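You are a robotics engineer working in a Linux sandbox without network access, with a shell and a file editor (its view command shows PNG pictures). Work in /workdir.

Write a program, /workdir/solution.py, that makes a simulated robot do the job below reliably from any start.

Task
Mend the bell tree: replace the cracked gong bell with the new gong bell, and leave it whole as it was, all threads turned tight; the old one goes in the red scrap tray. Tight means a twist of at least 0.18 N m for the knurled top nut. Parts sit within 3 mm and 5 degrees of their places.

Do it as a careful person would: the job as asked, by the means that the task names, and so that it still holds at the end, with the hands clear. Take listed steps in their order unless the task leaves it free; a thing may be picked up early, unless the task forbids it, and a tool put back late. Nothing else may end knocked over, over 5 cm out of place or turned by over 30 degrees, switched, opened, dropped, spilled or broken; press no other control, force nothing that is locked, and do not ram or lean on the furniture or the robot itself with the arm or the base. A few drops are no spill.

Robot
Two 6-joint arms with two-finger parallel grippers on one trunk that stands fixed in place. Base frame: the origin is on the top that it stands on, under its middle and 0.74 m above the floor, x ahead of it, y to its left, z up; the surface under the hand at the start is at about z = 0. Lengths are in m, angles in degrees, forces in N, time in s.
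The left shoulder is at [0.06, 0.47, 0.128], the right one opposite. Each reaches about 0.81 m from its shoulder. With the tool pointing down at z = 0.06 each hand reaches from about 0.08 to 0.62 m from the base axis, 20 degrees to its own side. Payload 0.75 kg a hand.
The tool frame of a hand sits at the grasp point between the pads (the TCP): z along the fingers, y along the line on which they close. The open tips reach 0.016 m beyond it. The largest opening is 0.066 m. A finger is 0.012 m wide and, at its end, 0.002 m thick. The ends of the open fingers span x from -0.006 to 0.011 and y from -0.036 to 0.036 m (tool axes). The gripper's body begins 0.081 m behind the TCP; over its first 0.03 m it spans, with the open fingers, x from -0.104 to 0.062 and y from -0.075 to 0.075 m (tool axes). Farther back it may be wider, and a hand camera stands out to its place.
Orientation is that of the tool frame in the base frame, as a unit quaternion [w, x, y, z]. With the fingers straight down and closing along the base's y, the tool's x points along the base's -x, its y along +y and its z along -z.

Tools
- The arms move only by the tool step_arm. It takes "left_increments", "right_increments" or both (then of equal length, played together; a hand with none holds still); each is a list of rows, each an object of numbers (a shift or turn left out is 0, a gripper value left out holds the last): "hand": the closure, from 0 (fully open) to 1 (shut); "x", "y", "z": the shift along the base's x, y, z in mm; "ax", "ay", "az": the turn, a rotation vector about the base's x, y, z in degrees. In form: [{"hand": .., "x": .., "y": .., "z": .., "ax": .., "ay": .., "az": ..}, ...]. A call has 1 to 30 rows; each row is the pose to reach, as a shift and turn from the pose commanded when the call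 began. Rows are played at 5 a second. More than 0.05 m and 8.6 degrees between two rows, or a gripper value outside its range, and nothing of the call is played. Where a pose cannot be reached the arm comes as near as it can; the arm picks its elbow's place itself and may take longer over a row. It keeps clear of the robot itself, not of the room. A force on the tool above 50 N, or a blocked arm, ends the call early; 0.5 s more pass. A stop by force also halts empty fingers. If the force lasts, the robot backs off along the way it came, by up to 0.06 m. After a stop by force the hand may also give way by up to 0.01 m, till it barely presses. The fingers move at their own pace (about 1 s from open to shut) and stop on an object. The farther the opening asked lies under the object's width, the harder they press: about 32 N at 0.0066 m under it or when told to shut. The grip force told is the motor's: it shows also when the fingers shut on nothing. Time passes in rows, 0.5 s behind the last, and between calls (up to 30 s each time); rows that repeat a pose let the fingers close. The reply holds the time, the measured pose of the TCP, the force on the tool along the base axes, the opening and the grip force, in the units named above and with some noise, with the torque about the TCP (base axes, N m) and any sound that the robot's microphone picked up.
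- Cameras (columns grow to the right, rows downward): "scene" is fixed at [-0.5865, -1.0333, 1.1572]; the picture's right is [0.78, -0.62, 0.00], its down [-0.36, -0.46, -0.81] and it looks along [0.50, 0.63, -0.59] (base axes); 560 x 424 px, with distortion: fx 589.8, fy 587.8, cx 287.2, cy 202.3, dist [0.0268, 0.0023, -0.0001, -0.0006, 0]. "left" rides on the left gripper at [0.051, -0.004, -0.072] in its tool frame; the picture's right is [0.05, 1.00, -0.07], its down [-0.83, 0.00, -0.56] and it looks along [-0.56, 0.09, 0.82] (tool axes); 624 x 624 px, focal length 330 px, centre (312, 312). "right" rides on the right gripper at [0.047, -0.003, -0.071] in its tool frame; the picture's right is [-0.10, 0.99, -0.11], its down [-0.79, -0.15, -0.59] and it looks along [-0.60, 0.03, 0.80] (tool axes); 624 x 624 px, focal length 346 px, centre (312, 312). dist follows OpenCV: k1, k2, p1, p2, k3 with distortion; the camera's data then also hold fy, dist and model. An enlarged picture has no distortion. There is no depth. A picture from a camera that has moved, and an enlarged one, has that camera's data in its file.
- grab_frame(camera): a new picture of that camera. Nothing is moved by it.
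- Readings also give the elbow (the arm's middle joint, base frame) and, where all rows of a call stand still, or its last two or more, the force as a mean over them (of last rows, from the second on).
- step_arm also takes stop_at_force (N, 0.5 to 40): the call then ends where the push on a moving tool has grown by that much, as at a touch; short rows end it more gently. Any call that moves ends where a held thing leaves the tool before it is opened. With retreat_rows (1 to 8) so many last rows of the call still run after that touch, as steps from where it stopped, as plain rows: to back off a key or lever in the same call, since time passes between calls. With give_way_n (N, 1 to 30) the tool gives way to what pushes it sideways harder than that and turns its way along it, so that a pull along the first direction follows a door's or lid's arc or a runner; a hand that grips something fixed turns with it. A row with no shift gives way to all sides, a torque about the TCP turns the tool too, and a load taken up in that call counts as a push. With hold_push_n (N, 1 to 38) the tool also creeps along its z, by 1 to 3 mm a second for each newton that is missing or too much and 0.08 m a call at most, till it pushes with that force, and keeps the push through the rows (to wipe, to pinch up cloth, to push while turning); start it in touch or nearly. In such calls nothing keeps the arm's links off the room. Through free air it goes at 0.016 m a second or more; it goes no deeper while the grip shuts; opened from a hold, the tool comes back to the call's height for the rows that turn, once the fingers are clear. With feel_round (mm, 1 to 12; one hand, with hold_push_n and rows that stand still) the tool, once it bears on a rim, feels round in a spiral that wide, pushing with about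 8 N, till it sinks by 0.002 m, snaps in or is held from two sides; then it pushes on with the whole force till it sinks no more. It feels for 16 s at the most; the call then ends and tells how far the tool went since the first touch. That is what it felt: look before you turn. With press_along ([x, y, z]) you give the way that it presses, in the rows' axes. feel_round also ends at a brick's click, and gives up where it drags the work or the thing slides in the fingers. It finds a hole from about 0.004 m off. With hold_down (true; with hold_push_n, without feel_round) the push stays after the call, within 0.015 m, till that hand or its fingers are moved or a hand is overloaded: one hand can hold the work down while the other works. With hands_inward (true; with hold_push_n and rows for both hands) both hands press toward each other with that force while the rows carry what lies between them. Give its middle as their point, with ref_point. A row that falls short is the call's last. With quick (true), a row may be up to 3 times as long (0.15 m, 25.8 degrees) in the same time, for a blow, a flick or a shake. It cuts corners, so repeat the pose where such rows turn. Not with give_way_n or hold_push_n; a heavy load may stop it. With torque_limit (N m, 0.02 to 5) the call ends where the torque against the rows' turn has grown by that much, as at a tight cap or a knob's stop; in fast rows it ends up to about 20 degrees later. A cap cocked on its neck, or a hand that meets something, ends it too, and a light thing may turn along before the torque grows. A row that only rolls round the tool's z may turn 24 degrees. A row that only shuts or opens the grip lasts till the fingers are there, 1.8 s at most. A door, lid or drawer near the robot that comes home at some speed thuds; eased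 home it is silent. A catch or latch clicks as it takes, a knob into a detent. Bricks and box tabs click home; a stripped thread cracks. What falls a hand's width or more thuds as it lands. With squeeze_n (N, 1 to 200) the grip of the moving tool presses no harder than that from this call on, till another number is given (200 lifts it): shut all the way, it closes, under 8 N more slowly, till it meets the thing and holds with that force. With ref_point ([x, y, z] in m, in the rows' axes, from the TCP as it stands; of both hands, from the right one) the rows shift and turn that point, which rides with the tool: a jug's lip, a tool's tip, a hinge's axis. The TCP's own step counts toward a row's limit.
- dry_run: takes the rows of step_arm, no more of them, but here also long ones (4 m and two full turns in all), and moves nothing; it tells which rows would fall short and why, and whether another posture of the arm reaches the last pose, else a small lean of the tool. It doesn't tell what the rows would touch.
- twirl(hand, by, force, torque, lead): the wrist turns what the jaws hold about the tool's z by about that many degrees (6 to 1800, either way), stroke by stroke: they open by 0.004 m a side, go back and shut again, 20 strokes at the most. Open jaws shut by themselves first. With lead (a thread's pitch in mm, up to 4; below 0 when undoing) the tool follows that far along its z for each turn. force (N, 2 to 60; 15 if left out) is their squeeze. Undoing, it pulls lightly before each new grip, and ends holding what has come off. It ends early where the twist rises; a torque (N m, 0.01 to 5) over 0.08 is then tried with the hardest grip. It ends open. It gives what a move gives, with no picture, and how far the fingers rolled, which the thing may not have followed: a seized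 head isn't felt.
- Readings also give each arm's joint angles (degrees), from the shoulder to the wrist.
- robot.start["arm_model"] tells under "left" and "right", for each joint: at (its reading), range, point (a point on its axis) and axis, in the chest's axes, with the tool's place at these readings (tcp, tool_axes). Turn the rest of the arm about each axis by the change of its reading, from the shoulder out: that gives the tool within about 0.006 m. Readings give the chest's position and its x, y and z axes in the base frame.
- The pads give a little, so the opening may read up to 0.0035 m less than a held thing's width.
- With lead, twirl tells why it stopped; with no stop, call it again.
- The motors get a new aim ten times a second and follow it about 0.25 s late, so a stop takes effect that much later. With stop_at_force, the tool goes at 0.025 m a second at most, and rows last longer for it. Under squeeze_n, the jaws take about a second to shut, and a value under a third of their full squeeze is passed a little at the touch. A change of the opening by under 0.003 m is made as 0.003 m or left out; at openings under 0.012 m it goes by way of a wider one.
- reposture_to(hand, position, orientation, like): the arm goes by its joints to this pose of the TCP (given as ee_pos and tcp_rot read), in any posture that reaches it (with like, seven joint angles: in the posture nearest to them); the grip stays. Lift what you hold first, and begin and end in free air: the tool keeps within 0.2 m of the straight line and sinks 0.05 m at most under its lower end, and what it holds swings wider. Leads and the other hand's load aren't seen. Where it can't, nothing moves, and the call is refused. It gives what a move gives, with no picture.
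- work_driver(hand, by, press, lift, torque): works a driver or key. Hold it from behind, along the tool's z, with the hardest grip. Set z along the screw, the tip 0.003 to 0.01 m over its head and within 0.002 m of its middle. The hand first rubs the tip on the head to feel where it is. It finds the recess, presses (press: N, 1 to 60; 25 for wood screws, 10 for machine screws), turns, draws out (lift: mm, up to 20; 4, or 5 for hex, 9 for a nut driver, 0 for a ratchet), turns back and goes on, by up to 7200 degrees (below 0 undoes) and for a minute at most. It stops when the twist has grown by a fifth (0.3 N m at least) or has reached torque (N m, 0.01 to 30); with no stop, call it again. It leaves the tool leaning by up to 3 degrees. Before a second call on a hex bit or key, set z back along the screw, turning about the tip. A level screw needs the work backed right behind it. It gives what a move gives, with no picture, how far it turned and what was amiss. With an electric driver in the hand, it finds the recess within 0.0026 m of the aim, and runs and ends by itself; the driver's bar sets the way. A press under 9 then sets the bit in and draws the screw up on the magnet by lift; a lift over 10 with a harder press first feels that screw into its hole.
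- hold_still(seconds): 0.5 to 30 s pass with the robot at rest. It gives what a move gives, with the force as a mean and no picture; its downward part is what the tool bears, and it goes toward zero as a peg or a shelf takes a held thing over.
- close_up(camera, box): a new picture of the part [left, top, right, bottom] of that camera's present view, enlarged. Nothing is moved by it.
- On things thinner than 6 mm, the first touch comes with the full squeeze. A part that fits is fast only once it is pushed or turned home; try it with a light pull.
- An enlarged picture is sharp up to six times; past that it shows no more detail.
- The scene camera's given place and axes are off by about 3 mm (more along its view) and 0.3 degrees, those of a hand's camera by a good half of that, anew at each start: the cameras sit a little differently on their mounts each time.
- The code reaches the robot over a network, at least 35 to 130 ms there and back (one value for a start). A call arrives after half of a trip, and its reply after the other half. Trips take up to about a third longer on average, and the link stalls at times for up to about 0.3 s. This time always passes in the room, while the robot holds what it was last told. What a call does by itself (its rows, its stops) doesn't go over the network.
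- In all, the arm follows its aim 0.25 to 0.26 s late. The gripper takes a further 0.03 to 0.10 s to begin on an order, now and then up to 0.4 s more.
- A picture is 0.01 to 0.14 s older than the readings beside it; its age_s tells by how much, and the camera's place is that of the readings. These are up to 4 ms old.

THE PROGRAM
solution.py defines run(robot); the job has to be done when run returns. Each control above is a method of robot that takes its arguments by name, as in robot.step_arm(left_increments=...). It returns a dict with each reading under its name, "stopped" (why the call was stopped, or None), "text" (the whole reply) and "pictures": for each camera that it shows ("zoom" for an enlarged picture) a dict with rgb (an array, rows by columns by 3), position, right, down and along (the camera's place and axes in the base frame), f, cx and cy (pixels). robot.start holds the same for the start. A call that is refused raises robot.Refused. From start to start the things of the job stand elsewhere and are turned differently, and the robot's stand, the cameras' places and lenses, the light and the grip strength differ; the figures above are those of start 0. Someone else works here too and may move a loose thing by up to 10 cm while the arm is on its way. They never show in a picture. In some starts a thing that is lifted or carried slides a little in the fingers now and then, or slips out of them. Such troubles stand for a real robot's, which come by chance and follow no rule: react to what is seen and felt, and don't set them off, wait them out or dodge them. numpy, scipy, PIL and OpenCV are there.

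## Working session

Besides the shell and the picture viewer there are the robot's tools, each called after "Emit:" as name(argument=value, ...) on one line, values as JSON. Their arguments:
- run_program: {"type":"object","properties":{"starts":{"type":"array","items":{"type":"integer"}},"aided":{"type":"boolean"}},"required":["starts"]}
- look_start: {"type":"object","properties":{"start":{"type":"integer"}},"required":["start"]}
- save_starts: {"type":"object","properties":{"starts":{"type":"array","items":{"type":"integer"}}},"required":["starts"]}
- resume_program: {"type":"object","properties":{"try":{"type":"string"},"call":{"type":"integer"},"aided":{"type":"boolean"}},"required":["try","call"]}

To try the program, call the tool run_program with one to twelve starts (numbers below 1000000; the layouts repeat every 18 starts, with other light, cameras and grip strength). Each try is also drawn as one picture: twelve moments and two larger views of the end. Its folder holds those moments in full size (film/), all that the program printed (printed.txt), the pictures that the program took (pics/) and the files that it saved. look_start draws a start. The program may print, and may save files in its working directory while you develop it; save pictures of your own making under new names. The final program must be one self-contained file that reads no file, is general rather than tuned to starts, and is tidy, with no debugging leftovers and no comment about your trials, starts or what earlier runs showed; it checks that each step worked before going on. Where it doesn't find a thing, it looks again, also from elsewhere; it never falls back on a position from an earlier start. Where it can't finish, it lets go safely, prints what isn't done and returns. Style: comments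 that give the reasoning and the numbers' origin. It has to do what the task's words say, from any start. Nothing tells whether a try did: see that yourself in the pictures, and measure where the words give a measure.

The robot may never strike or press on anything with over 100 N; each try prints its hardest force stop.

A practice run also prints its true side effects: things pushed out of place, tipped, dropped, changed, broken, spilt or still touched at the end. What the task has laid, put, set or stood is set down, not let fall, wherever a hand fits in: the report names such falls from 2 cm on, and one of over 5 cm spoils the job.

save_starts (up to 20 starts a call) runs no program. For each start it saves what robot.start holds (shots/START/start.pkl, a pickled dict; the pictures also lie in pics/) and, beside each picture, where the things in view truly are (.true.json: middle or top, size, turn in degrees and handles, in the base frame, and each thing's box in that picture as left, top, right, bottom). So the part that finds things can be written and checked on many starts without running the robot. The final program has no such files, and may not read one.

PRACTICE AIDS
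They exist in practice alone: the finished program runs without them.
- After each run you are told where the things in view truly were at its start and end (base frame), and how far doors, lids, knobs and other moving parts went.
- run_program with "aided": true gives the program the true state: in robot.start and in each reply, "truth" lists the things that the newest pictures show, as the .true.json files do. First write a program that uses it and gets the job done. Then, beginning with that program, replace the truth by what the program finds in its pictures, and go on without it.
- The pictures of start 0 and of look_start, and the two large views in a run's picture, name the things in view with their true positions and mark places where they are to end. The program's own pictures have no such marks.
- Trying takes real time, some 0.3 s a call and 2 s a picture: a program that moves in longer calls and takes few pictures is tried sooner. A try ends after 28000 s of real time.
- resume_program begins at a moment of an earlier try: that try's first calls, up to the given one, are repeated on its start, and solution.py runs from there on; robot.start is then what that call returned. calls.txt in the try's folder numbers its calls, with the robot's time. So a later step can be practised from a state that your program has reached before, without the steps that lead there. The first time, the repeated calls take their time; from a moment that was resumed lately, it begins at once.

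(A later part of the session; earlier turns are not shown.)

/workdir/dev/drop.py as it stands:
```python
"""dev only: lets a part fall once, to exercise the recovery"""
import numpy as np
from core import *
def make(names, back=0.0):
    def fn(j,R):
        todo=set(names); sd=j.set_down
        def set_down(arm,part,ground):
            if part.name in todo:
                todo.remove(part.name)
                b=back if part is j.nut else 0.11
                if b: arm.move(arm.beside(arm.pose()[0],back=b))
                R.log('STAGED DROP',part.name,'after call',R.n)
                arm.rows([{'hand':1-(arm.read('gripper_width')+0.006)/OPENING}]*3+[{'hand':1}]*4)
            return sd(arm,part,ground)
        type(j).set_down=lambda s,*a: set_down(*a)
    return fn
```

```bash
cd /workdir && sed -n 1,430p dev/job.py
```

```text
from core import *  # DEV
LOG, SHOW = print, lambda *a: None  # DEV


# --------------------------------------------------------------------------------------------------------- The job

# Where the hand takes its calibration pictures, as seen from its shoulder: short of the tree, to its left, height,
# tilt, roll. Each joint gets a spread of angles, and the fingertips stay 2 cm over the tree.
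SURVEY = [(0.12, 0, 0.29, 5, 0), (0.03, 0.03, 0.28, 0, 50), (0.03, -0.03, 0.28, 0, -50), (0.02, 0, 0.265, 0, 0),
          (0.10, 0.07, 0.25, 15, 0), (0.17, 0, 0.17, 20, 0), (0.16, -0.02, 0.22, 35, 0), (0.08, -0.08, 0.25, 5, 0)]
# Places to look at in a search. A picture covers 0.2 m round each, so together they span what the hands reach.
LOOKOUTS = np.array([(0.28, 0, 0), (0.28, -0.2, 0), (0.28, 0.2, 0), (0.1, -0.18, 0), (0.1, 0.18, 0),
                     (0.4, -0.1, 0), (0.4, 0.1, 0), (0.33, -0.35, 0), (0.33, 0.35, 0)])
# The hand as boxes in the tool frame, each by two corners: the body, drawn out along the way that it comes down; the
# camera; and the part-open fingers, which flare by 23 degrees.
HAND = MM * np.array([[(-104, -75, -400), (75, 75, -81)], [(30, -25, -81), (75, 25, -55)]]
                     + [[(-20, 0.43 * z - 28, -81), (20, 28 - 0.43 * z, z)] for z in range(16, -81, -12)])
# The post at the middle of the robot's stand. It has a wide base and leans back from 85 mm up.
POST = np.concatenate([ring(np.interp(z, (0.05, 0.15), (0.05, 0.02)), z, np.arange(12) * np.pi / 6)
                       - [0.42 * max(0, z - 0.085), 0, 0] for z in np.arange(0, 0.4, 0.02)])
# Turns of the hand about the vertical, the smallest first.
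YAWS = [turn(UP * np.radians(yaw)) for yaw in (0, 45, -45, 90, -90, 135, -135)]
# How far the wrist is behind the grasp point, and its range from the shoulder when the hand is low: nearer, the hand
# meets the arm's base; farther, the elbow is too straight for fine work.
WRIST, WRIST_NEAR, WRIST_FAR = 0.2, 0.18, 0.44
# The height of a tray's floor over the table, and how far a bell's rim is kept from the tray's wall.
TRAY_FLOOR, TRAY_MARGIN = 6 * MM, 15 * MM
# A stroke runs between these angles of the last joint, just short of its limits. It moves the nut by about 1.1 mm.
STROKE = 155
# The nut is held deeper than a hub, where the pads are wider and their middle is nearer the tool's axis.
NUT_PAD = PAD - [MM, 0, 0]
# The tilts at which the gripper's body is still 35 mm, a bell's height, over the table that the fingertips are on.
TILT_IN, TILT_OUT = -36, 40
# How far from upright the nut is when it lies, and from how far it still drops back onto its base.
NUT_LYING, NUT_BALANCE = 106, 44


class Part:
    """A part of the tree.

    `seat` is the height of its underside on the tree. From there, `ledge` is the height that the fingertips have to
    stay above, and `mouth` the height at which its bore begins. `neck` is the opening that a grip on it reads.
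    """

    def __init__(self, name, outline, seat, ledge, mouth, neck):
        self.name, self.outline, self.seat = name, outline, seat
        self.ledge, self.mouth, self.neck = ledge, mouth, neck
        # From above, a bell's grooves are easily taken for its rim, so by itself it is fitted without them.
        self.shape = Shape([((outline[0], [circle for circle in outline[1] if circle[2] == EDGE]), 0)])
        self.radius = self.shape.r.max()
        self.body = None  # where it was last seen while off the tree


def gong(name, size):
    """Each bell stands on the hub of the one below, 27 mm higher, and is held by its own hub."""
    return Part(name, bell(size), (37.5 + 27.03 * size) * MM, ledge=21.1 * MM, mouth=6.7 * MM, neck=19.4 * MM)


class Job:
    def __init__(self, robot):
        self.arms = [Arm(robot, side) for side in ('left', 'right')]
        self.busy = None  # the arm that is over the work; the other one waits at home
        self.views = []
        self.nut = Part('top nut', NUT, NUT_DOWN, ledge=0.0, mouth=0.0, neck=25.3 * MM)
        names = 'largest', 'large', 'middle', 'small', 'smallest'
        self.stack = [gong(f'{name} bell', size) for size, name in enumerate(names)] + [self.nut]
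        self.loose = []
        self.tree = Body(self.shape_with(self.stack), np.zeros(3))
        self.plan = None
        self.steps = None  # what is left to do

    def shape_with(self, parts, rod=True):
        rod = [(ROD, 0)] if rod and self.nut not in parts else []
        return Shape([(FOOT, 0)] + rod + [(part.outline, part.seat) for part in parts])

    def note(self, part, body=None):
        """Keeps book: the part is off the tree, at `body`, or else on top of the tree."""
        (self.stack if part in self.stack else self.loose).remove(part)
        (self.loose if body else self.stack).append(part)
        part.body = body
        self.tree.shape = self.shape_with(self.stack)

    # Getting about

    def clear_height(self, arm):
        """Height of the tool at which the fingertips, or the part in them, pass about 2 cm over the tree."""
        return self.tree.at(self.tree.shape.top)[2] + (0.052 if arm.held else 0.035)

    def travel(self, arm, p, R, **options):
        """Goes to a pose by a way that passes over the tree and over the things on the table."""
        if self.busy not in (None, arm):
            self.go_home(self.busy)
        self.busy = arm
        here, attitude = arm.pose()
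        near = flat(np.linspace(here, p, 20) - self.tree.origin).min() < 0.19  # the radii of the hand and the foot
        level = self.clear_height(arm) if near else self.tree.origin[2] + 0.16
        path = [arm.q]
        for corner, attitude in ((here, attitude), (p, R)):
            if corner[2] < level - 0.01 and flat(p - here) > 0.03:
                corner = np.r_[corner[:2], level]
                if arm.solve(corner, attitude, path[-1])[1] > MM:
                    attitude = arm.facing(corner, arm.tilt_for(corner))
                path += arm.line(corner, attitude, q=path[-1])
        arm.play(path[1:] + arm.line(p, R, q=path[-1]), **options)

    def go_home(self, arm):
        home = arm.shoulder * [1, 0.94, 0] + [0.2, 0, 0.3]
        self.travel(arm, home, arm.facing(home), wait=0)
        self.busy = None

    def draw_back(self, arm):
        """Takes the hand straight up. Fingers that are shut on nothing open only there, so they knock nothing over."""
        if arm.read('gripper_width') > 4 * MM and arm.read('grip_force') > 5:
            arm.let_go()
        p = arm.pose()[0]
        p[2] = max(p[2], self.clear_height(arm))
        arm.move(p, arm.facing(p, arm.tilt_for(p, stretch=0.6), arm.rolled()), step=0.015)
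        arm.move(p, arm.facing(p, arm.tilt_for(p)), opening=0.05)

    def view_from(self, arm, p, tilt=0, roll=0):
        self.travel(arm, p, arm.facing(p, max(tilt, arm.tilt_for(p)), roll))
        self.views.append((arm, arm.look()))
        return self.views[-1][1]

    def view_of(self, arm, place, side):
        """A picture of the table round a place, from a hand that stays 0.18 m or more out from its shoulder."""
        return self.view_from(arm, arm.beside(place, min(0.08, flat(place - arm.shoulder) - 0.18), side, 0.28))

    def view_of_tree(self, arm):
        """A picture from far enough aside to tell heights on the tree."""
        return self.view_from(arm, arm.beside(self.tree.origin, back=0.11, up=0.25), 5)

    def arm_for(self, place):
        """The arm that gets to a place on the table without reaching across the tree."""
        return min(self.arms, key=lambda arm: 2 * flat(place - arm.shoulder) - flat(self.tree.origin - arm.shoulder))

    # Finding the tree

    def spot_tree(self, view):
        """Finds the tree anywhere in a picture, trusting the camera's place only roughly."""
        shape, scale, unshaded = self.tree.shape, self.tree.scale, view.unshaded()
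        places = [view.on_level(uv, height) - 0.11 * UP
                  for uv in brass_patches(view, 6)[:3] for height in (0.08, 0.11, 0.14)]
        guesses = [slide(view, Body(shape, place, UP, scale), 50)
                   for place in places + [self.tree.origin] if flat(place) < 0.7]
        best = None
        for _ in range(4):
            found = [fit(view, fit(unshaded, guess, (12, 8, 5), 0.05, 0.03, WAIST), (4, *FINE), 0.02, 0.1, WAIST)
                     for guess in guesses]
            seen = best_of(body for body in found if body.shown > 0.5 and flat(body.axis) < 0.25)
            if not seen or best and seen.match < best.match + 0.01:
                break
            # A fit that is one bell off looks nearly as good. So try one bell up and down, and nearer and farther
            # along the line of sight to the apex of the cone that the rims lie on.
            best = seen
            apex = best.at(0.285) - view.c
            guesses = [best.moved(k * way) for way in (0.06 * apex, 0.12 * apex, 0.027 * best.axis) for k in (-1, 1)]
        SHOW(view, best, 'spot')
        return best if best and best.match > 0.25 else None

    def find_tree(self, arm):
        for place in LOOKOUTS:
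            view = self.view_from(arm, arm.beside(place, min(0.25, flat(place - arm.shoulder) - 0.22), up=0.3), 15)
            seen = self.spot_tree(view)
            if seen:
                self.tree.origin[:2] = seen.at(WAIST)[:2]
                return view, seen
        raise Trouble('the bell tree is not to be seen')

    def sight_tree(self, arm):
        """Looks at the tree from all the survey's poses. True if six or more of the sightings agree."""
        view, seen = self.find_tree(arm)
        arm.sightings = [(view, seen.seen_from(view.c, view.R.T))]
        matches = [seen.match]
        for back, side, up, tilt, roll in SURVEY:
            view = self.view_from(arm, arm.beside(self.tree.origin * [1, 1, 0], back, side, up), tilt, roll)
            seen = self.spot_tree(view)
            if seen:
                self.tree.origin[:2] = seen.at(WAIST)[:2]
                arm.sightings.append((view, seen.seen_from(view.c, view.R.T)))
                matches.append(seen.match)
        arm.clarity = np.median(matches)
        while len(arm.sightings) >= 6:
            tree, misfits = calibrate([arm], self.tree)
            LOG('cal', arm.side, np.array(matches), misfits, tree.origin / MM, round(tree.scale, 4), np.degrees(arm.offsets))
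            if misfits.max() < MISFIT:
                self.tree = tree
                return True
            del arm.sightings[misfits.argmax()]
        arm.correct(0 * ERRORS)
        return False

    def survey(self):
        """Calibrates both arms on the tree and draws the plan of the table."""
        for arm in self.arms[::-1]:
            self.go_home(arm)
        for _ in range(3):
            self.views = []
            for arm in self.arms:
                if not self.sight_tree(arm):
                    break
                for x, y in ((0.33, 0.3), (0.08, 0.26)):  # the ground on the arm's own side, far and near
                    self.view_from(arm, np.array([x, y * np.sign(arm.shoulder[1]), 0.32]))
            else:
                self.tree, misfits = calibrate(self.arms, self.tree)
                LOG('both', self.tree.origin / MM, round(self.tree.scale, 4), misfits)
                if misfits.max() < 1.5 * MISFIT:
                    self.plan = Plan([arm.place(view) for arm, view in self.views], self.tree)
                    return
        raise Trouble('the pictures of the bell tree do not agree')

    def cracked_bell(self):
        """The size of the cracked bell. It is tarnished, to about 0.6 of the others' brightness."""
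        shades = []
        for part in self.stack[:-1]:
            rim = ring(part.radius, part.seat + 5 * MM, np.arange(60) * np.pi / 30)
            samples = []
            for view, _ in self.arms[0].sightings + self.arms[1].sightings:
                points = rim[~self.tree.shape.hides(rim, (view.c - self.tree.origin) / self.tree.scale)]
                uv = view.px(self.tree.origin + self.tree.scale * points)
                if view.shows(uv).any():
                    samples.append(np.median(view.sample(uv[None, view.shows(uv)])[..., 0]))
            shades.append(np.median(samples))
        LOG('shades', np.array(shades))
        if min(shades) > 0.8 * np.median(shades):
            raise Trouble('no bell on the tree looks cracked')
        return int(np.argmin(shades))

    def see_tree(self, view, shape=None):
        """Measures the tree near its known place. Its height is held until the fit has caught the right bells."""
        tree = Body(shape or self.tree.shape, self.tree.origin, UP, self.tree.scale)
        guesses = [tree, tree.moved((slide(view, tree, 25).at(WAIST) - tree.origin) * [1, 1, 0])]
        guesses = [fit(first, guess, (*COARSE, 3), [5 * MM, 5 * MM, FIXED], FIXED, WAIST)
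                   for first in (view, view.unshaded()) for guess in guesses]
        seen = best_of(fit(view, guess, (2, *FINE[1:]), 5 * MM, 0.002, WAIST) for guess in guesses)
        SHOW(view, seen, 'tree', self.tree)
        LOG('tree', round(seen.match, 2), round(seen.match / view.clarity, 2), round(seen.shown, 2), seen.at(ROD_TIP) / MM, seen.axis[:2] * 57)
        if seen.match < 0.55 * view.clarity:
            raise Missed('the tree does not look as it should')
        self.tree.origin[:2] = seen.at(WAIST)[:2]
        return seen

    def see_top(self, view, part):
        """Checks that the part sits on the rod, on top of all that belongs under it, and measures it there."""
        under = self.shape_with([other for other in self.stack if other is not part], rod=False)
        rest = self.see_tree(view.without(Body(part.shape, self.tree.at(part.seat), UP, self.tree.scale)), under)
        guesses = [Body(part.shape, rest.at(part.seat + rise * MM), rest.axis, rest.scale) for rise in (-2, 0, 2)]
        top = best_of(fit(view, guess, (6, 4, *FINE), [MM, MM, 3 * MM], 0.01, 0) for guess in guesses)
        height = (top.origin - rest.origin) @ rest.axis / rest.scale
        SHOW(view, [rest, top], 'top')
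        LOG('top', part.name, round(rest.match, 2), round(top.match, 2), 'height', round(height / MM, 2), round(part.seat / MM, 2), (top.origin - rest.at(height)) / MM, top.axis[:2] * 57)
        low, high = (NUT_DOWN, NUT_FREE + MM) if part is self.nut else (part.seat, part.seat)
        # An outline matches the bare rod and the bells behind it by 0.2 at most. The task allows 3 mm.
        if top.match < 0.33 or not low - 3 * MM < height < high + 3 * MM:
            raise Missed(f'the {part.name} does not sit on the tree')
        if part is self.nut:
            part.seat = height
        self.note(part)
        return top

    # Finding the other parts

    def fit_part(self, view, part, spot):
        """The best fit of the part round a spot on the ground."""
        scale = self.tree.scale
        # The nut is too small for its outline to tell its distance, so it is kept at the ground's level.
        shift = [0.02, 0.02, FIXED if part is self.nut else 4 * MM]
        upright = Body(part.shape, spot, UP, scale)
        seen = best_fit(view, (upright, slide(view, upright, 25)), shift=shift, lean=0.01, pivot=0.015)
        if part is not self.nut or seen.match > 0.6:
            return seen
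        # On its side it rests on the knurl, or on the knurl's upper edge and the knob.
        radius, height = np.multiply(NUT[0][1], MM)
        lying = [Body(part.shape, spot + scale * (radius * UP - height * axis), axis, scale)
                 for axis in unit(ring(1, -0.2, np.arange(12) * np.pi / 6))]
        lying = best_fit(view, [slide(view, body, 25) for body in lying], shift=shift, lean=0.15, pivot=height)
        LOG('nut', round(seen.match, 2), round(lying.match, 2))
        lying.match -= 0.1  # being free to turn, it finds that many more stray edges
        return best_of((seen, lying))

    def sightings(self, view, part, place, within=0.2):
        """All that looks like the part, on the table or in a tray round a place. The likeliest comes first."""
        def possible(spot):
            return flat(spot - place) < within and abs(spot[2] - level) < 0.015 and all(
                flat(spot - other.body.footing()) > other.radius for other in self.loose if other is not part)

        view = view.without(self.tree)
        level, last = self.tree.origin[2], part.body.footing()
        spots = [view.on_level(uv, level + 0.015) - 0.015 * UP for uv in brass_patches(view, 4)[:8]]
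        spots = [spot + TRAY_FLOOR * UP * self.plan.is_tray(spot) for spot in spots]
        found = [self.fit_part(view, part, spot) for spot in [last] + spots if possible(spot)]
        LOG('found', [(round(body.match, 2), body.stands()) for body in found])
        # In flat light only the rim of a part shows, which is 0.4 of its outline. A tray's wall gives 0.3.
        found = [body for body in found if body.match * body.shown > 0.34 and possible(body.footing())]
        found.sort(key=lambda body: flat(body.footing() - last) - body.match)
        SHOW(view, found[0] if found else None, 'part', part.body)
        LOG('part', part.name, [(round(seen.match, 2), seen.footing() / MM, seen.axis) for seen in found[:1]])
        return found

    def spot_part(self, view, part, place, within=0.2):
        return next(iter(self.sightings(view, part, place, within)), None)

    def find_part(self, part):
        """Searches outward from the part's last place.

        The leaflet's drawings look like parts, but stand above the table: two views from 0.1 m apart disagree on them.
        """
        last = part.body.footing() * [1, 1, 0]
        earlier = []
        for place in sorted([last, *LOOKOUTS], key=lambda place: flat(place - last)):
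            arm = self.arm_for(place)
            for side in (0.06, -0.06):
                view = self.view_of(arm, place, side)
                for seen in self.sightings(view, part, place):
                    if part is self.nut:  # from here it is only 25 pixels wide
                        seen = self.spot_part(arm.enlarge(view, seen.at(7 * MM)), part, seen.footing(), 0.025)
                    if seen:
                        if any(flat(view.c - eye) > 0.1 and flat(seen.footing() - spot) < 6 * MM
                               for eye, spot in earlier):
                            return seen
                        earlier.append((view.c, seen.footing()))
        raise Trouble(f'the {part.name} is nowhere to be seen')

    def see_held(self, arm):
        """Measures how the part sits in the fingers, where it may have slid or swung. Gives it and the view."""
        view = arm.look()
        p, R = arm.pose(view.q)
        slips = np.array([(0, 0, 0), (0, 4, 0), (3, 2, 0), (-3, 2, 0), (0, 0, 0.12), (0, 0, -0.12)])  # mm, mm, radians
        for spread in (1, 3):
            guesses = [arm.held.moved(-PAD).moved(PAD + [x * MM, 0, z * MM], turn([0, swing, 0])).moved(p, R)
                       for x, z, swing in slips * spread]
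            seen = best_fit(view, guesses, shift=3 * MM, lean=0.1, pivot=0.02)
            SHOW(view, seen, 'held')
            LOG('held', round(seen.match, 2), (seen.seen_from(p, R).origin - arm.held.origin) / MM, (seen.seen_from(p, R).axis - arm.held.axis) * 57, seen.seen_from(p, R).origin / MM)
            if seen.match > 0.42:
                arm.held = seen.seen_from(p, R)
                return seen, view
        return None, view

    def check_held(self, arm, part):
        seen, view = self.see_held(arm)
        if not seen:
            raise Missed(f'the {part.name} does not sit right in the fingers')
        part.body = seen
        return view

    # Taking

    def hover_height(self, part):
        """Height of the tool at which the part, held 16 mm below it, clears the rod by 12 mm."""
        return self.tree.at(ROD_TIP + part.ledge)[2] + 0.028

    def working_tilt(self, arm, part, *points):
        """The tilt to hold a part at, so that it can be taken over the rod. The nut needs the hand upright to turn."""
        top = np.r_[self.tree.origin[:2], self.hover_height(part)]
        return arm.tilt_for(top, *points, stretch=0.6 if part is self.nut else 0.58)

    def shut_on(self, arm, part, body):
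        width = arm.grip(0)
        LOG('width', part.name, width / MM, part.neck * self.tree.scale / MM)
        if abs(width - part.neck * self.tree.scale) > 4 * MM:  # the pads give by up to 3.5 mm
            raise Missed(f'the fingers missed the {part.name}')
        arm.held = body.seen_from(*arm.pose())
        arm.held.origin[1] = 0

    def grasp(self, arm, part, body, R):
        """Lowers the fingers round the part and shuts them.

        Their lowest corner ends just over the ledge of a part that stands. A nut that lies is taken across its knurl.
        """
        pad, gap = (NUT_PAD, 2.5 * MM) if part is self.nut else (PAD, 1.5 * MM)
        if body.stands():
            p = body.at(part.ledge) + (((pad - FINGER) @ R[2]).max() + gap) * UP - R @ pad
        else:
            p = body.at(7 * MM) - R @ pad
        arm.move(p + 0.015 * UP, R, wait=0, opening=0.045 if body.stands() else 0.036)
        arm.move(p, R, step=5 * MM)
        arm.settle(p, R, pad, 0.6 * MM)
        self.shut_on(arm, part, body)

    def draw_up(self, arm, part):
        p, R = arm.pose()
        self.note(part, arm.held.moved(p, R))
        arm.move(np.r_[p[:2], self.hover_height(part)], R, step=5 * MM)
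        self.check_held(arm, part)

    def lift_off(self, arm, part):
        R = arm.facing(self.tree.origin, self.working_tilt(arm, part))
        self.travel(arm, self.tree.at(ROD_TIP) + 0.04 * UP, R, opening=0.05)
        seen = self.see_tree(arm.look())
        self.grasp(arm, part, Body(part.shape, seen.at(part.seat), seen.axis, seen.scale), R)
        self.draw_up(arm, part)

    def can_reach(self, arm, p, R):
        """Whether the hand gets down to this pose clear of the tree, the post, the leaflet and its own arm."""
        q = arm.q
        for back in (0.14, 0.07, 0):
            q, miss = arm.solve(p - back * R[:, 2], R, q)
            if miss > MM:
                return False
        elbow, wrist = arm.chain(q + arm.offsets)[2][[2, 4]]
        points = ((np.r_[self.tree.hull(), POST] - p) @ R)[:, None]
        return (norm(points - np.clip(points, HAND[:, 0], HAND[:, 1]), axis=2).min() > 6 * MM
                and norm(np.linspace(elbow, wrist) - self.tree.at(ROD_TIP), axis=1).min() > 0.055
                and flat(wrist - arm.shoulder) > WRIST_NEAR - 0.01 and wrist[0] < 0.42)

    def grips(self, arm, part, body):
        """Poses in which the hand could take the part off the table, the best first."""
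        place = body.footing()
        if body.stands():
            least = self.working_tilt(arm, part, place + 0.16 * UP)
            plain, far, near = (arm.facing(place, tilt) for tilt in (least, max(least, 30), -20))
            turned = [yaw @ R for R in (plain, far, near) for yaw in YAWS]
            return [(place + (part.ledge + 0.018) * UP, R) for R in [plain, far] + turned]
        # The fingers close across a nut that lies. Leaning over toward its tip, the hand can swing through far enough
        # to raise it. The other grips only serve to get it out of a tight place.
        tip = unit(body.axis * [1, 1, 0])
        upright = np.c_[-tip, np.cross(UP, tip), -UP]
        angles = [(TILT_IN, 0, 0)] + [(tilt, side, roll) for tilt in (0, -24, 24) for side in (0, 22, -22)
                                      for roll in (0, 180)]
        attitudes = [turn(body.axis * side) @ upright @ turn([0, -tilt, 0]) @ turn(UP * roll)
                     for tilt, side, roll in np.radians(angles)]
        return [(body.at(7 * MM) - R @ NUT_PAD, R) for R in attitudes]

    def approach(self, arm, part):
        """The best grip that this arm can reach or, failing that, the other one. Gives the arm and the orientation."""
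        for taker in sorted(self.arms, key=lambda taker: taker is not arm):
            for i, (p, R) in enumerate(self.grips(taker, part, part.body)):
                if self.can_reach(taker, p, R):
                    LOG('approach', taker.side, i)
```

```bash
cd /workdir && sed -n 430,835p dev/job.py
```

```text
                    LOG('approach', taker.side, i)
                    return taker, R
        raise Trouble(f'no hand can get at the {part.name}')

    def pick_up(self, arm, part, R):
        """Takes a part from the table. It is looked at twice on the way down, as someone may move it meanwhile."""
        for distance in (0.12, 0.06):
            place = part.body.footing()
            self.travel(arm, place + 0.04 * UP - distance * R[:, 2], R, opening=OPENING)
            seen = self.spot_part(arm.look(), part, place)
            if not seen or flat(seen.footing() - place) > 0.02 or seen.axis @ part.body.axis < 0.98:
                raise Missed(f'the {part.name} is not where it was')
            part.body = seen
        self.grasp(arm, part, part.body, R)
        arm.move(arm.pose()[0] + 0.04 * UP, R, step=0.01)
        self.check_held(arm, part)

    def fetch(self, arm, part):
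        """Gets a part into this hand. One that lies, or that only the other hand reaches, is first set right."""
        for _ in range(5):
            taker, R = self.approach(arm, part)
            ready = taker is arm and part.body.stands()
            self.pick_up(taker, part, R)
            if ready:
                return
            self.set_down(taker, part, Plan.BARE, arm)
        raise Trouble(f'the {part.name} cannot be stood where the {arm.side} hand can take it')

    # Putting

    def placing_pose(self, arm, target, height=0.0):
        """The tool's pose that stands the held part upright, with this height of it at the target."""
        R = arm.facing(target, arm.held_tilt())
        R = turn(np.cross(R @ arm.held.axis, UP)) @ R
        return target - R @ arm.held.at(height), R

    def free_room(self, arm, part, tilt=0.0):
        """For each cell of the plan, the room to spare if this arm parks the part there."""
        plan = self.plan
        limits = [plan.room(Plan.BARE) - part.radius,
                  plan.distance(self.tree.origin) - 0.15, flat(plan.places) - 0.15,  # the hand's body by tree and post
                  plan.places[..., 0] + 0.02, 0.4 - plan.places[..., 0]]  # ahead of the robot, in its cameras' view
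        for lean in (tilt, self.working_tilt(arm, part)):  # now, and when the part is taken again
            reach = plan.distance(arm.shoulder) - WRIST * np.sin(np.radians(lean))
            limits += [reach - WRIST_NEAR, WRIST_FAR - reach]
        # The open fingers stand 0.03 m out from the part's middle.
        limits += [plan.distance(other.body.origin) - other.radius - max(part.radius, 0.03)
                   for other in self.loose if other is not part]
        return np.min(limits, axis=0)

    def spot_on(self, ground, arm, part, tilt, taker):
        """The middle of the red tray's floor, or else a spot of bare table with 2 cm to spare.

        Of those it is the one nearest the front, or nearest the other arm if that is to take the part from there.
        """
        if ground == Plan.RED:
            return np.r_[self.plan.best(self.plan.room(ground))[:2], self.tree.origin[2] + TRAY_FLOOR]
        cost = 0.01 * self.plan.places[..., 0] if taker is arm else 0.1 * self.plan.distance(taker.shoulder)
        return np.r_[self.plan.best(np.minimum(self.free_room(arm, part, tilt), 0.02) - cost)[:2], self.tree.origin[2]]

    def lay_out(self, arm, spot, R):
        """Turns an orientation for laying the nut down, so that the next grip on it can be the one that raises it."""
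        def serves(R):
            p = spot - arm.held.moved(0, R).footing()
            raising = self.grips(arm, self.nut, arm.held.moved(p, R))[0]
            return self.can_reach(arm, p, R) and self.can_reach(arm, *raising)

        return max((yaw @ R for yaw in YAWS), key=serves)

    def renew_plan(self, arm, view, place, radius):
        standing = [self.tree] + [part.body for part in self.loose]
        if arm.held:
            standing.append(arm.held.moved(*arm.pose()))
        self.plan.renew(view, standing, place, radius)

    def look_over(self, arm, place):
        """Brings the plan up to date round a place, from both sides, since a held part hides the picture's middle."""
        for side in (-0.14, 0.14):
            self.renew_plan(arm, self.view_of(arm, place, side), place, 0.2)

    def set_down(self, arm, part, ground, taker=None):
        """Puts the held part on ground of this kind, after a look that the spot is still good."""
        needed = part.radius + (TRAY_MARGIN if ground == Plan.RED else 0)
        tilt = arm.held_tilt()
        stands = TILT_IN < tilt < TILT_OUT + NUT_BALANCE
        tilt = min(tilt, TILT_OUT) if stands else tilt - np.sign(tilt) * NUT_LYING
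        spot = None
        for attempt in range(4):
            if attempt:
                self.look_over(arm, spot)
            spot = self.spot_on(ground, arm, part, tilt, taker or arm)
            LOG('spot', spot / MM, (self.plan.room_at(ground, spot) - needed) / MM)
            if ground == Plan.RED and self.plan.room_at(ground, spot) < needed:
                raise Missed('the red tray is not where it was')
            R = arm.facing(spot, tilt) if stands else self.lay_out(arm, spot, arm.facing(spot, tilt))
            p = spot - arm.held.moved(0, R).footing()
            self.travel(arm, p + 0.035 * UP, R)
            self.renew_plan(arm, self.see_held(arm)[1], spot, 0.12)
            LOG('room', (self.plan.room_at(ground, spot) - needed) / MM)
            if self.plan.room_at(ground, spot) >= needed:
                break
        p = spot - arm.held.moved(0, R).footing()
        arm.move(p + 8 * MM * UP, R, step=8 * MM, wait=0)
        # The part stands once the hand stays 2.5 mm above its aim, or the force shows a touch.
        for depth in np.arange(1, 16, 2) * MM:
            arm.move(p - depth * UP, R, step=2 * MM)
            LOG('down', depth / MM, (arm.pose()[0] - p) / MM)
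            if arm.pose()[0][2] - p[2] + depth > 2.5 * MM or arm.force()[2] > TOUCH:
                break
        part.body = arm.held.moved(*arm.pose())
        arm.let_go()
        arm.rise_to(p[2] + 0.06)
        seen = self.spot_part(arm.look(), part, spot)
        if not seen:
            raise Missed(f'the {part.name} is not where it was set down')
        part.body = seen

    def thread_on(self, arm, part):
        """Lowers the held part until the rod is in its bore. Gives the tree as it was measured."""
        lean = arm.held_tilt() - self.working_tilt(arm, part)
        if lean < -12 or lean > 10 and part is self.nut:
            raise Missed(f'the {part.name} has to be held straighter')
        # A part that rests on the rod's tip does not sink. The nut meets its thread after little more than 1 mm.
        enough, depth = np.multiply((1, 7) if part is self.nut else (4, 9), MM)
        for side in np.sign(arm.shoulder[1]) * np.array([-0.085, 0.07, -0.1, -0.07, 0.08]):
            # Over the rod the part would hide the tree, so both are measured from beside it.
            beside = arm.beside(self.tree.at(ROD_TIP), 0.01 + 0.002 * arm.held_tilt(), side, 0.012)
            self.travel(arm, *self.placing_pose(arm, beside))
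            view = self.check_held(arm, part)
            seen = self.see_tree(view.without(part.body))
            tip = arm.beside(seen.at(ROD_TIP), back=0.4 * MM)  # the hand swings out that much as it begins to sink
            arm.move(*self.placing_pose(arm, tip + 8 * MM * UP))
            self.check_held(arm, part)
            p, R = self.placing_pose(arm, tip, part.mouth)
            arm.settle(p + 3 * MM * UP, R, arm.held.at(part.mouth), 0.35 * MM)
            arm.move(p - depth * UP, R, step=1.5 * MM, wait=3)
            for feel in (False, True):
                if feel:
                    arm.play([arm.q])
                    arm.rows([{}] * 2, hold_push_n=3, feel_round=3, press_along=[0, 0, -1])
                LOG('sunk', part.name, arm.side, round(arm.held_tilt()), feel, (arm.held.moved(*arm.pose()).at(part.mouth) - tip) / MM)
                sunk = arm.held.moved(*arm.pose()).at(part.mouth)[2] < tip[2] - enough
                if sunk and (part is not self.nut or self.nut_catches(arm)):
                    return seen
            arm.move(p + 0.015 * UP, R, step=4 * MM)
        raise Missed(f'the {part.name} does not go onto the rod')

    # The nut

    def reach_nut(self, arm):
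        """Brings the open fingers to either side of the nut's knob, and measures the nut from there."""
        R = arm.facing(self.tree.origin)
        self.travel(arm, arm.beside(self.tree.at(self.nut.seat), back=0.06, up=0.03), R, opening=0.05)
        arm.move(self.see_top(arm.look(), self.nut).origin + 0.02 * UP, R, step=0.015)
        return self.see_top(arm.look(), self.nut)

    def take_nut(self, arm, nut, roll, depth):
        """Grips the nut with the hand rolled this far and the nut's underside `depth` beyond the grasp point.

        It is taken in the middle of the pads' width, since a twist would roll it out over their edge.
        """
        point = np.r_[NUT_PAD[:2], depth]
        if flat(arm.pose()[0] - nut.origin) > 5 * MM:
            arm.move(nut.origin + depth * UP)
        arm.roll(roll)
        R = arm.pose()[1]
        R = turn(np.cross(R[:, 2], -UP)) @ R
        arm.settle(nut.origin - R @ point, R, point, 0.5 * MM)
        self.shut_on(arm, self.nut, nut)

    def nut_lifts(self, arm, pull=5.5):
        """Pulls, with about half the tree's weight, for as long as the hand rises. True if the nut comes along."""
        def height():
            return arm.held.moved(*arm.pose()).origin[2]

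        first = last = height()
        for _ in range(4):
            arm.roll(push=-pull, wait=4)
            LOG('pull', (height() - first) / MM)
            if height() < last + 2 * MM:
                break
            self.see_held(arm)  # it may be the fingers that slid
            last = height()
            LOG('pulled', (last - first) / MM)
            if last > first + 6 * MM:  # the arm's give and the tree's rocking come to 3 mm
                return True
        arm.roll(push=3)
        return False

    def nut_catches(self, arm):
        """Gives the nut a sixth of a turn under a push. Only if it then holds against a pull is it safe to let go."""
        arm.roll(arm.rolled() + 60, push=5.5)
        return not self.nut_lifts(arm)

    def undo_nut(self, arm):
        """Turns the nut off its thread. Its height after each stroke tells whether it has followed."""
        nut = self.reach_nut(arm)
        for stroke in range(14):
            # Toward the end it is held farther out, so that it stands proud of the fingertips and can be set down.
            self.take_nut(arm, nut, STROKE, (13 if self.nut.seat < NUT_DOWN + 3 * MM else 18) * MM)
            if self.nut.seat < NUT_DOWN + 0.6 * MM:
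                if stroke > 3:
                    break
                # A push keeps the foot from turning on the table while the nut breaks loose.
                arm.roll(STROKE - 40, push=5 + 2 * stroke, wait=0)
            arm.roll(-STROKE, push=2.5)
            # The thread takes seven to nine strokes. After more, it may be the arm's friction that holds the pull.
            if (self.nut.seat > NUT_FREE - 1.8 * MM or stroke > 6) and self.nut_lifts(arm, 5.5 if stroke < 10 else 7.5):
                self.draw_up(arm, self.nut)
                arm.move(arm.beside(arm.pose()[0], back=0.08))
                arm.roll(0)
                return
            arm.let_go()
            nut = self.see_top(arm.look(), self.nut)
        raise Trouble('the top nut does not come off')

    def tighten(self, arm, twists):
        """A stroke in steps, with the twist of each added to `twists`. True as soon as they show the nut tight."""
        width = arm.read('gripper_width')
        # Fingers that close further are slipping off the nut and have to take it anew.
        while arm.rolled() < STROKE - 15 and arm.read('gripper_width') > width - 1.6 * MM:
            step, push = (30, 4) if max(twists[-2:]) < 0.1 else (10, 6)
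            arm.roll(arm.rolled() + step, push, wait=0)
            twists.append(-arm.torques()[5])
            # A reading has 0.02 N m of friction and 0.04 N m of noise in it, so about twice the 0.18 N m asked for
            # leaves no doubt. Where the foot or the pads slip before that, more readings make up for the lesser margin.
            highest = sorted(twists)
            if np.mean(highest[-2:]) > 0.35 or np.mean(highest[-6:]) > 0.29:
                LOG('twists', np.array(twists[6:]))
                return True
        LOG('twists', np.array(twists[6:]))
        return False

    # The steps. Each begins from wherever its part is, so it can be run again after a mishap.

    def take_off(self, part):
        arm = self.arm_for(self.tree.origin)
        if part in self.loose:
            if part.body.stands():
                return
            self.fetch(arm, part)
        elif part is self.nut:
            self.undo_nut(arm)
        else:
            if self.free_room(arm, part).max() < 0.01:
                arm = max(self.arms, key=lambda arm: self.free_room(arm, part).max())
            self.lift_off(arm, part)
        self.set_down(arm, part, Plan.BARE)

    def find_tray(self, part):
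        for place in LOOKOUTS:
            room = self.plan.room(Plan.RED)
            if room.max() >= part.radius + TRAY_MARGIN:
                return self.plan.best(room)
            arm = self.arm_for(place)
            self.renew_plan(arm, self.view_of(arm, place, 0), place, 0.2)
        raise Trouble('the red tray is not to be seen')

    def in_tray(self, part):
        return part in self.loose and self.plan.room_at(Plan.RED, part.body.origin) > 0.8 * part.radius

    def scrap(self, part):
        if self.in_tray(part):
            return
        arm = self.arm_for(self.find_tray(part))
        if part in self.loose:
            self.fetch(arm, part)
        else:
            self.lift_off(arm, part)
        self.set_down(arm, part, Plan.RED)
        if not self.in_tray(part):
            raise Missed(f'the {part.name} is not in the red tray')

    def put_on(self, part):
        if part in self.stack:
            return
        arm = self.arm_for(part.body.origin)
        self.fetch(arm, part)
        p, R = self.placing_pose(arm, self.thread_on(arm, part).at(part.seat))
        p[:2] = arm.pose()[0][:2]
        arm.move(p + 5 * MM * UP, R, step=4 * MM, wait=0)
        for depth in (3, 7, 11):  # the aim goes beyond the seat until the soft joints have brought the bell there
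            arm.move(p - depth * MM * UP, R, step=2 * MM)
            LOG('seat', (arm.pose()[0] - p) / MM)
            if arm.pose()[0][2] < p[2] + 1.5 * MM:
                break
        arm.let_go()
        self.note(part)
        arm.rise_to(self.clear_height(arm))
        self.see_top(self.view_of_tree(arm), part)

    def fasten(self, part):
        arm = self.arm_for(self.tree.origin)
        if part in self.loose:
            self.fetch(arm, part)
            self.thread_on(arm, part)
            arm.let_go()
            part.seat = NUT_FREE
            nut = self.see_top(arm.look(), part)
        else:
            nut = self.reach_nut(arm)
        twists, jams = [0.0] * 6, 0
        for stroke in range(16):
            self.take_nut(arm, nut, -STROKE, 13 * MM)
            tight = False
            if part.seat > NUT_DOWN + 2 * MM:
                # The nut cannot come to its seat in this stroke. At the thread's start it needs a push to catch.
                arm.roll(STROKE, push=min(5 + stroke, 9) if part.seat > NUT_FREE - MM else 3)
            else:
                tight = self.tighten(arm, twists)
            arm.let_go()
            nut = self.see_top(arm.look(), part)
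            if tight:
                if part.seat < NUT_DOWN + 1.5 * MM:
                    self.draw_back(arm)
                    return
                # Tight short of its seat: if that happens again, the nut is cocked and has to come off.
                twists, jams = [0.0] * 6, jams + 1
                if jams == 2:
                    break
        self.draw_back(arm)
        if part.seat < NUT_DOWN + 1.5 * MM:
            raise Trouble(f'the top nut is down, but the fingers slip on it at {max(twists):.2f} N m')
        self.undo_nut(arm)
        raise Missed('the top nut did not run down its thread')

    # The whole

    def empty_hand(self, arm):
        """Parks a part that is off the tree, lets go of one that is on it, and draws back."""
        for part in self.loose:
            if arm.held and arm.held.shape is part.shape:
                self.set_down(arm, part, Plan.BARE)
        self.draw_back(arm)

    def take_stock(self, arm, part):
        """Finds out where the tree and the part are after a mishap."""
        self.empty_hand(arm)
        self.note(part, Body(part.shape, np.r_[arm.pose()[0][:2], self.tree.origin[2]]))  # most likely under the hand
        for search in (False, True):
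            if search:
                self.find_tree(arm)
            view = self.view_of_tree(arm)
            seen = self.spot_tree(view)
            if seen:
                self.tree.origin[:2] = seen.at(WAIST)[:2]
                break
        try:
            self.see_top(view, part)
        except Missed:
            part.body = self.find_part(part)

    def persist(self, step, part):
        for attempt in range(12):
            try:
                if attempt:
                    self.take_stock(self.busy, part)
                step(part)
                return
            except Missed as miss:
                print(f'Looking again: {miss}.')
                LOG('MISSED', miss)
        raise Trouble(f'the {part.name} could not be brought to its place')

    def prepare(self):
        """Lists the steps, once all that they need has been found, so that the tree is not taken apart in vain."""
        self.survey()
        size = self.cracked_bell()
        old, new, above = self.stack[size], gong('new bell', size), self.stack[size + 1:-1]
        old.name = 'cracked bell'
        # The search for the new bell begins in the green spares tray or, if none shows, at the tree.
        merit = self.plan.room(Plan.GREEN) - 0.02 * self.plan.distance(self.tree.origin)
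        new.body = Body(new.shape, self.plan.best(merit))
        new.body = self.find_part(new)
        self.loose.append(new)
        self.find_tray(old)
        self.steps = ([(self.take_off, part) for part in [self.nut] + above[::-1]] + [(self.scrap, old)]
                      + [(self.put_on, part) for part in [new] + above] + [(self.fasten, self.nut)])

    def mend(self):
        self.prepare()
        while self.steps:
            self.persist(*self.steps[0])
            del self.steps[0]

    def undone(self):
        if self.steps is None:
            return 'all of the job'
        return ', '.join(f'{step.__name__.replace("_", " ")} the {part.name}' for step, part in self.steps)


def run(robot):
    job = Job(robot)
    try:
        job.mend()
        print('The new bell is on the tree, the top nut is tight and the cracked bell lies in the red tray.')
    except (Trouble, robot.Refused) as trouble:
        print(f'Stopped: {trouble}. Not done: {job.undone()}.')
    try:
        if job.busy:
            job.empty_hand(job.busy)
            job.go_home(job.busy)
    except (Trouble, robot.Refused) as trouble:
        print(f'The hand is not clear of the work: {trouble}.')
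```

```bash
cd /workdir && sed -i 's/def set_down(arm,part,ground):/def set_down(arm,part,ground,taker=None):/; s/return sd(arm,part,ground)/return sd(arm,part,ground,taker)/' dev/drop.py && cat dev/drop.py | grep -n set_down && cat dev/brief.sh
```

```text
6:        todo=set(names); sd=j.set_down
7:        def set_down(arm,part,ground,taker=None):
15:        type(j).set_down=lambda s,*a: set_down(*a)
#!/bin/bash
# brief.sh 'RUNGLOB' pattern width
for d in /workdir/runs/$1; do echo "## $(basename $d)"; grep -E "$2" $d/log.txt | sed 's/array//g; s/  */ /g; s/np.float64//g' | cut -c1-${3:-170}; done
```

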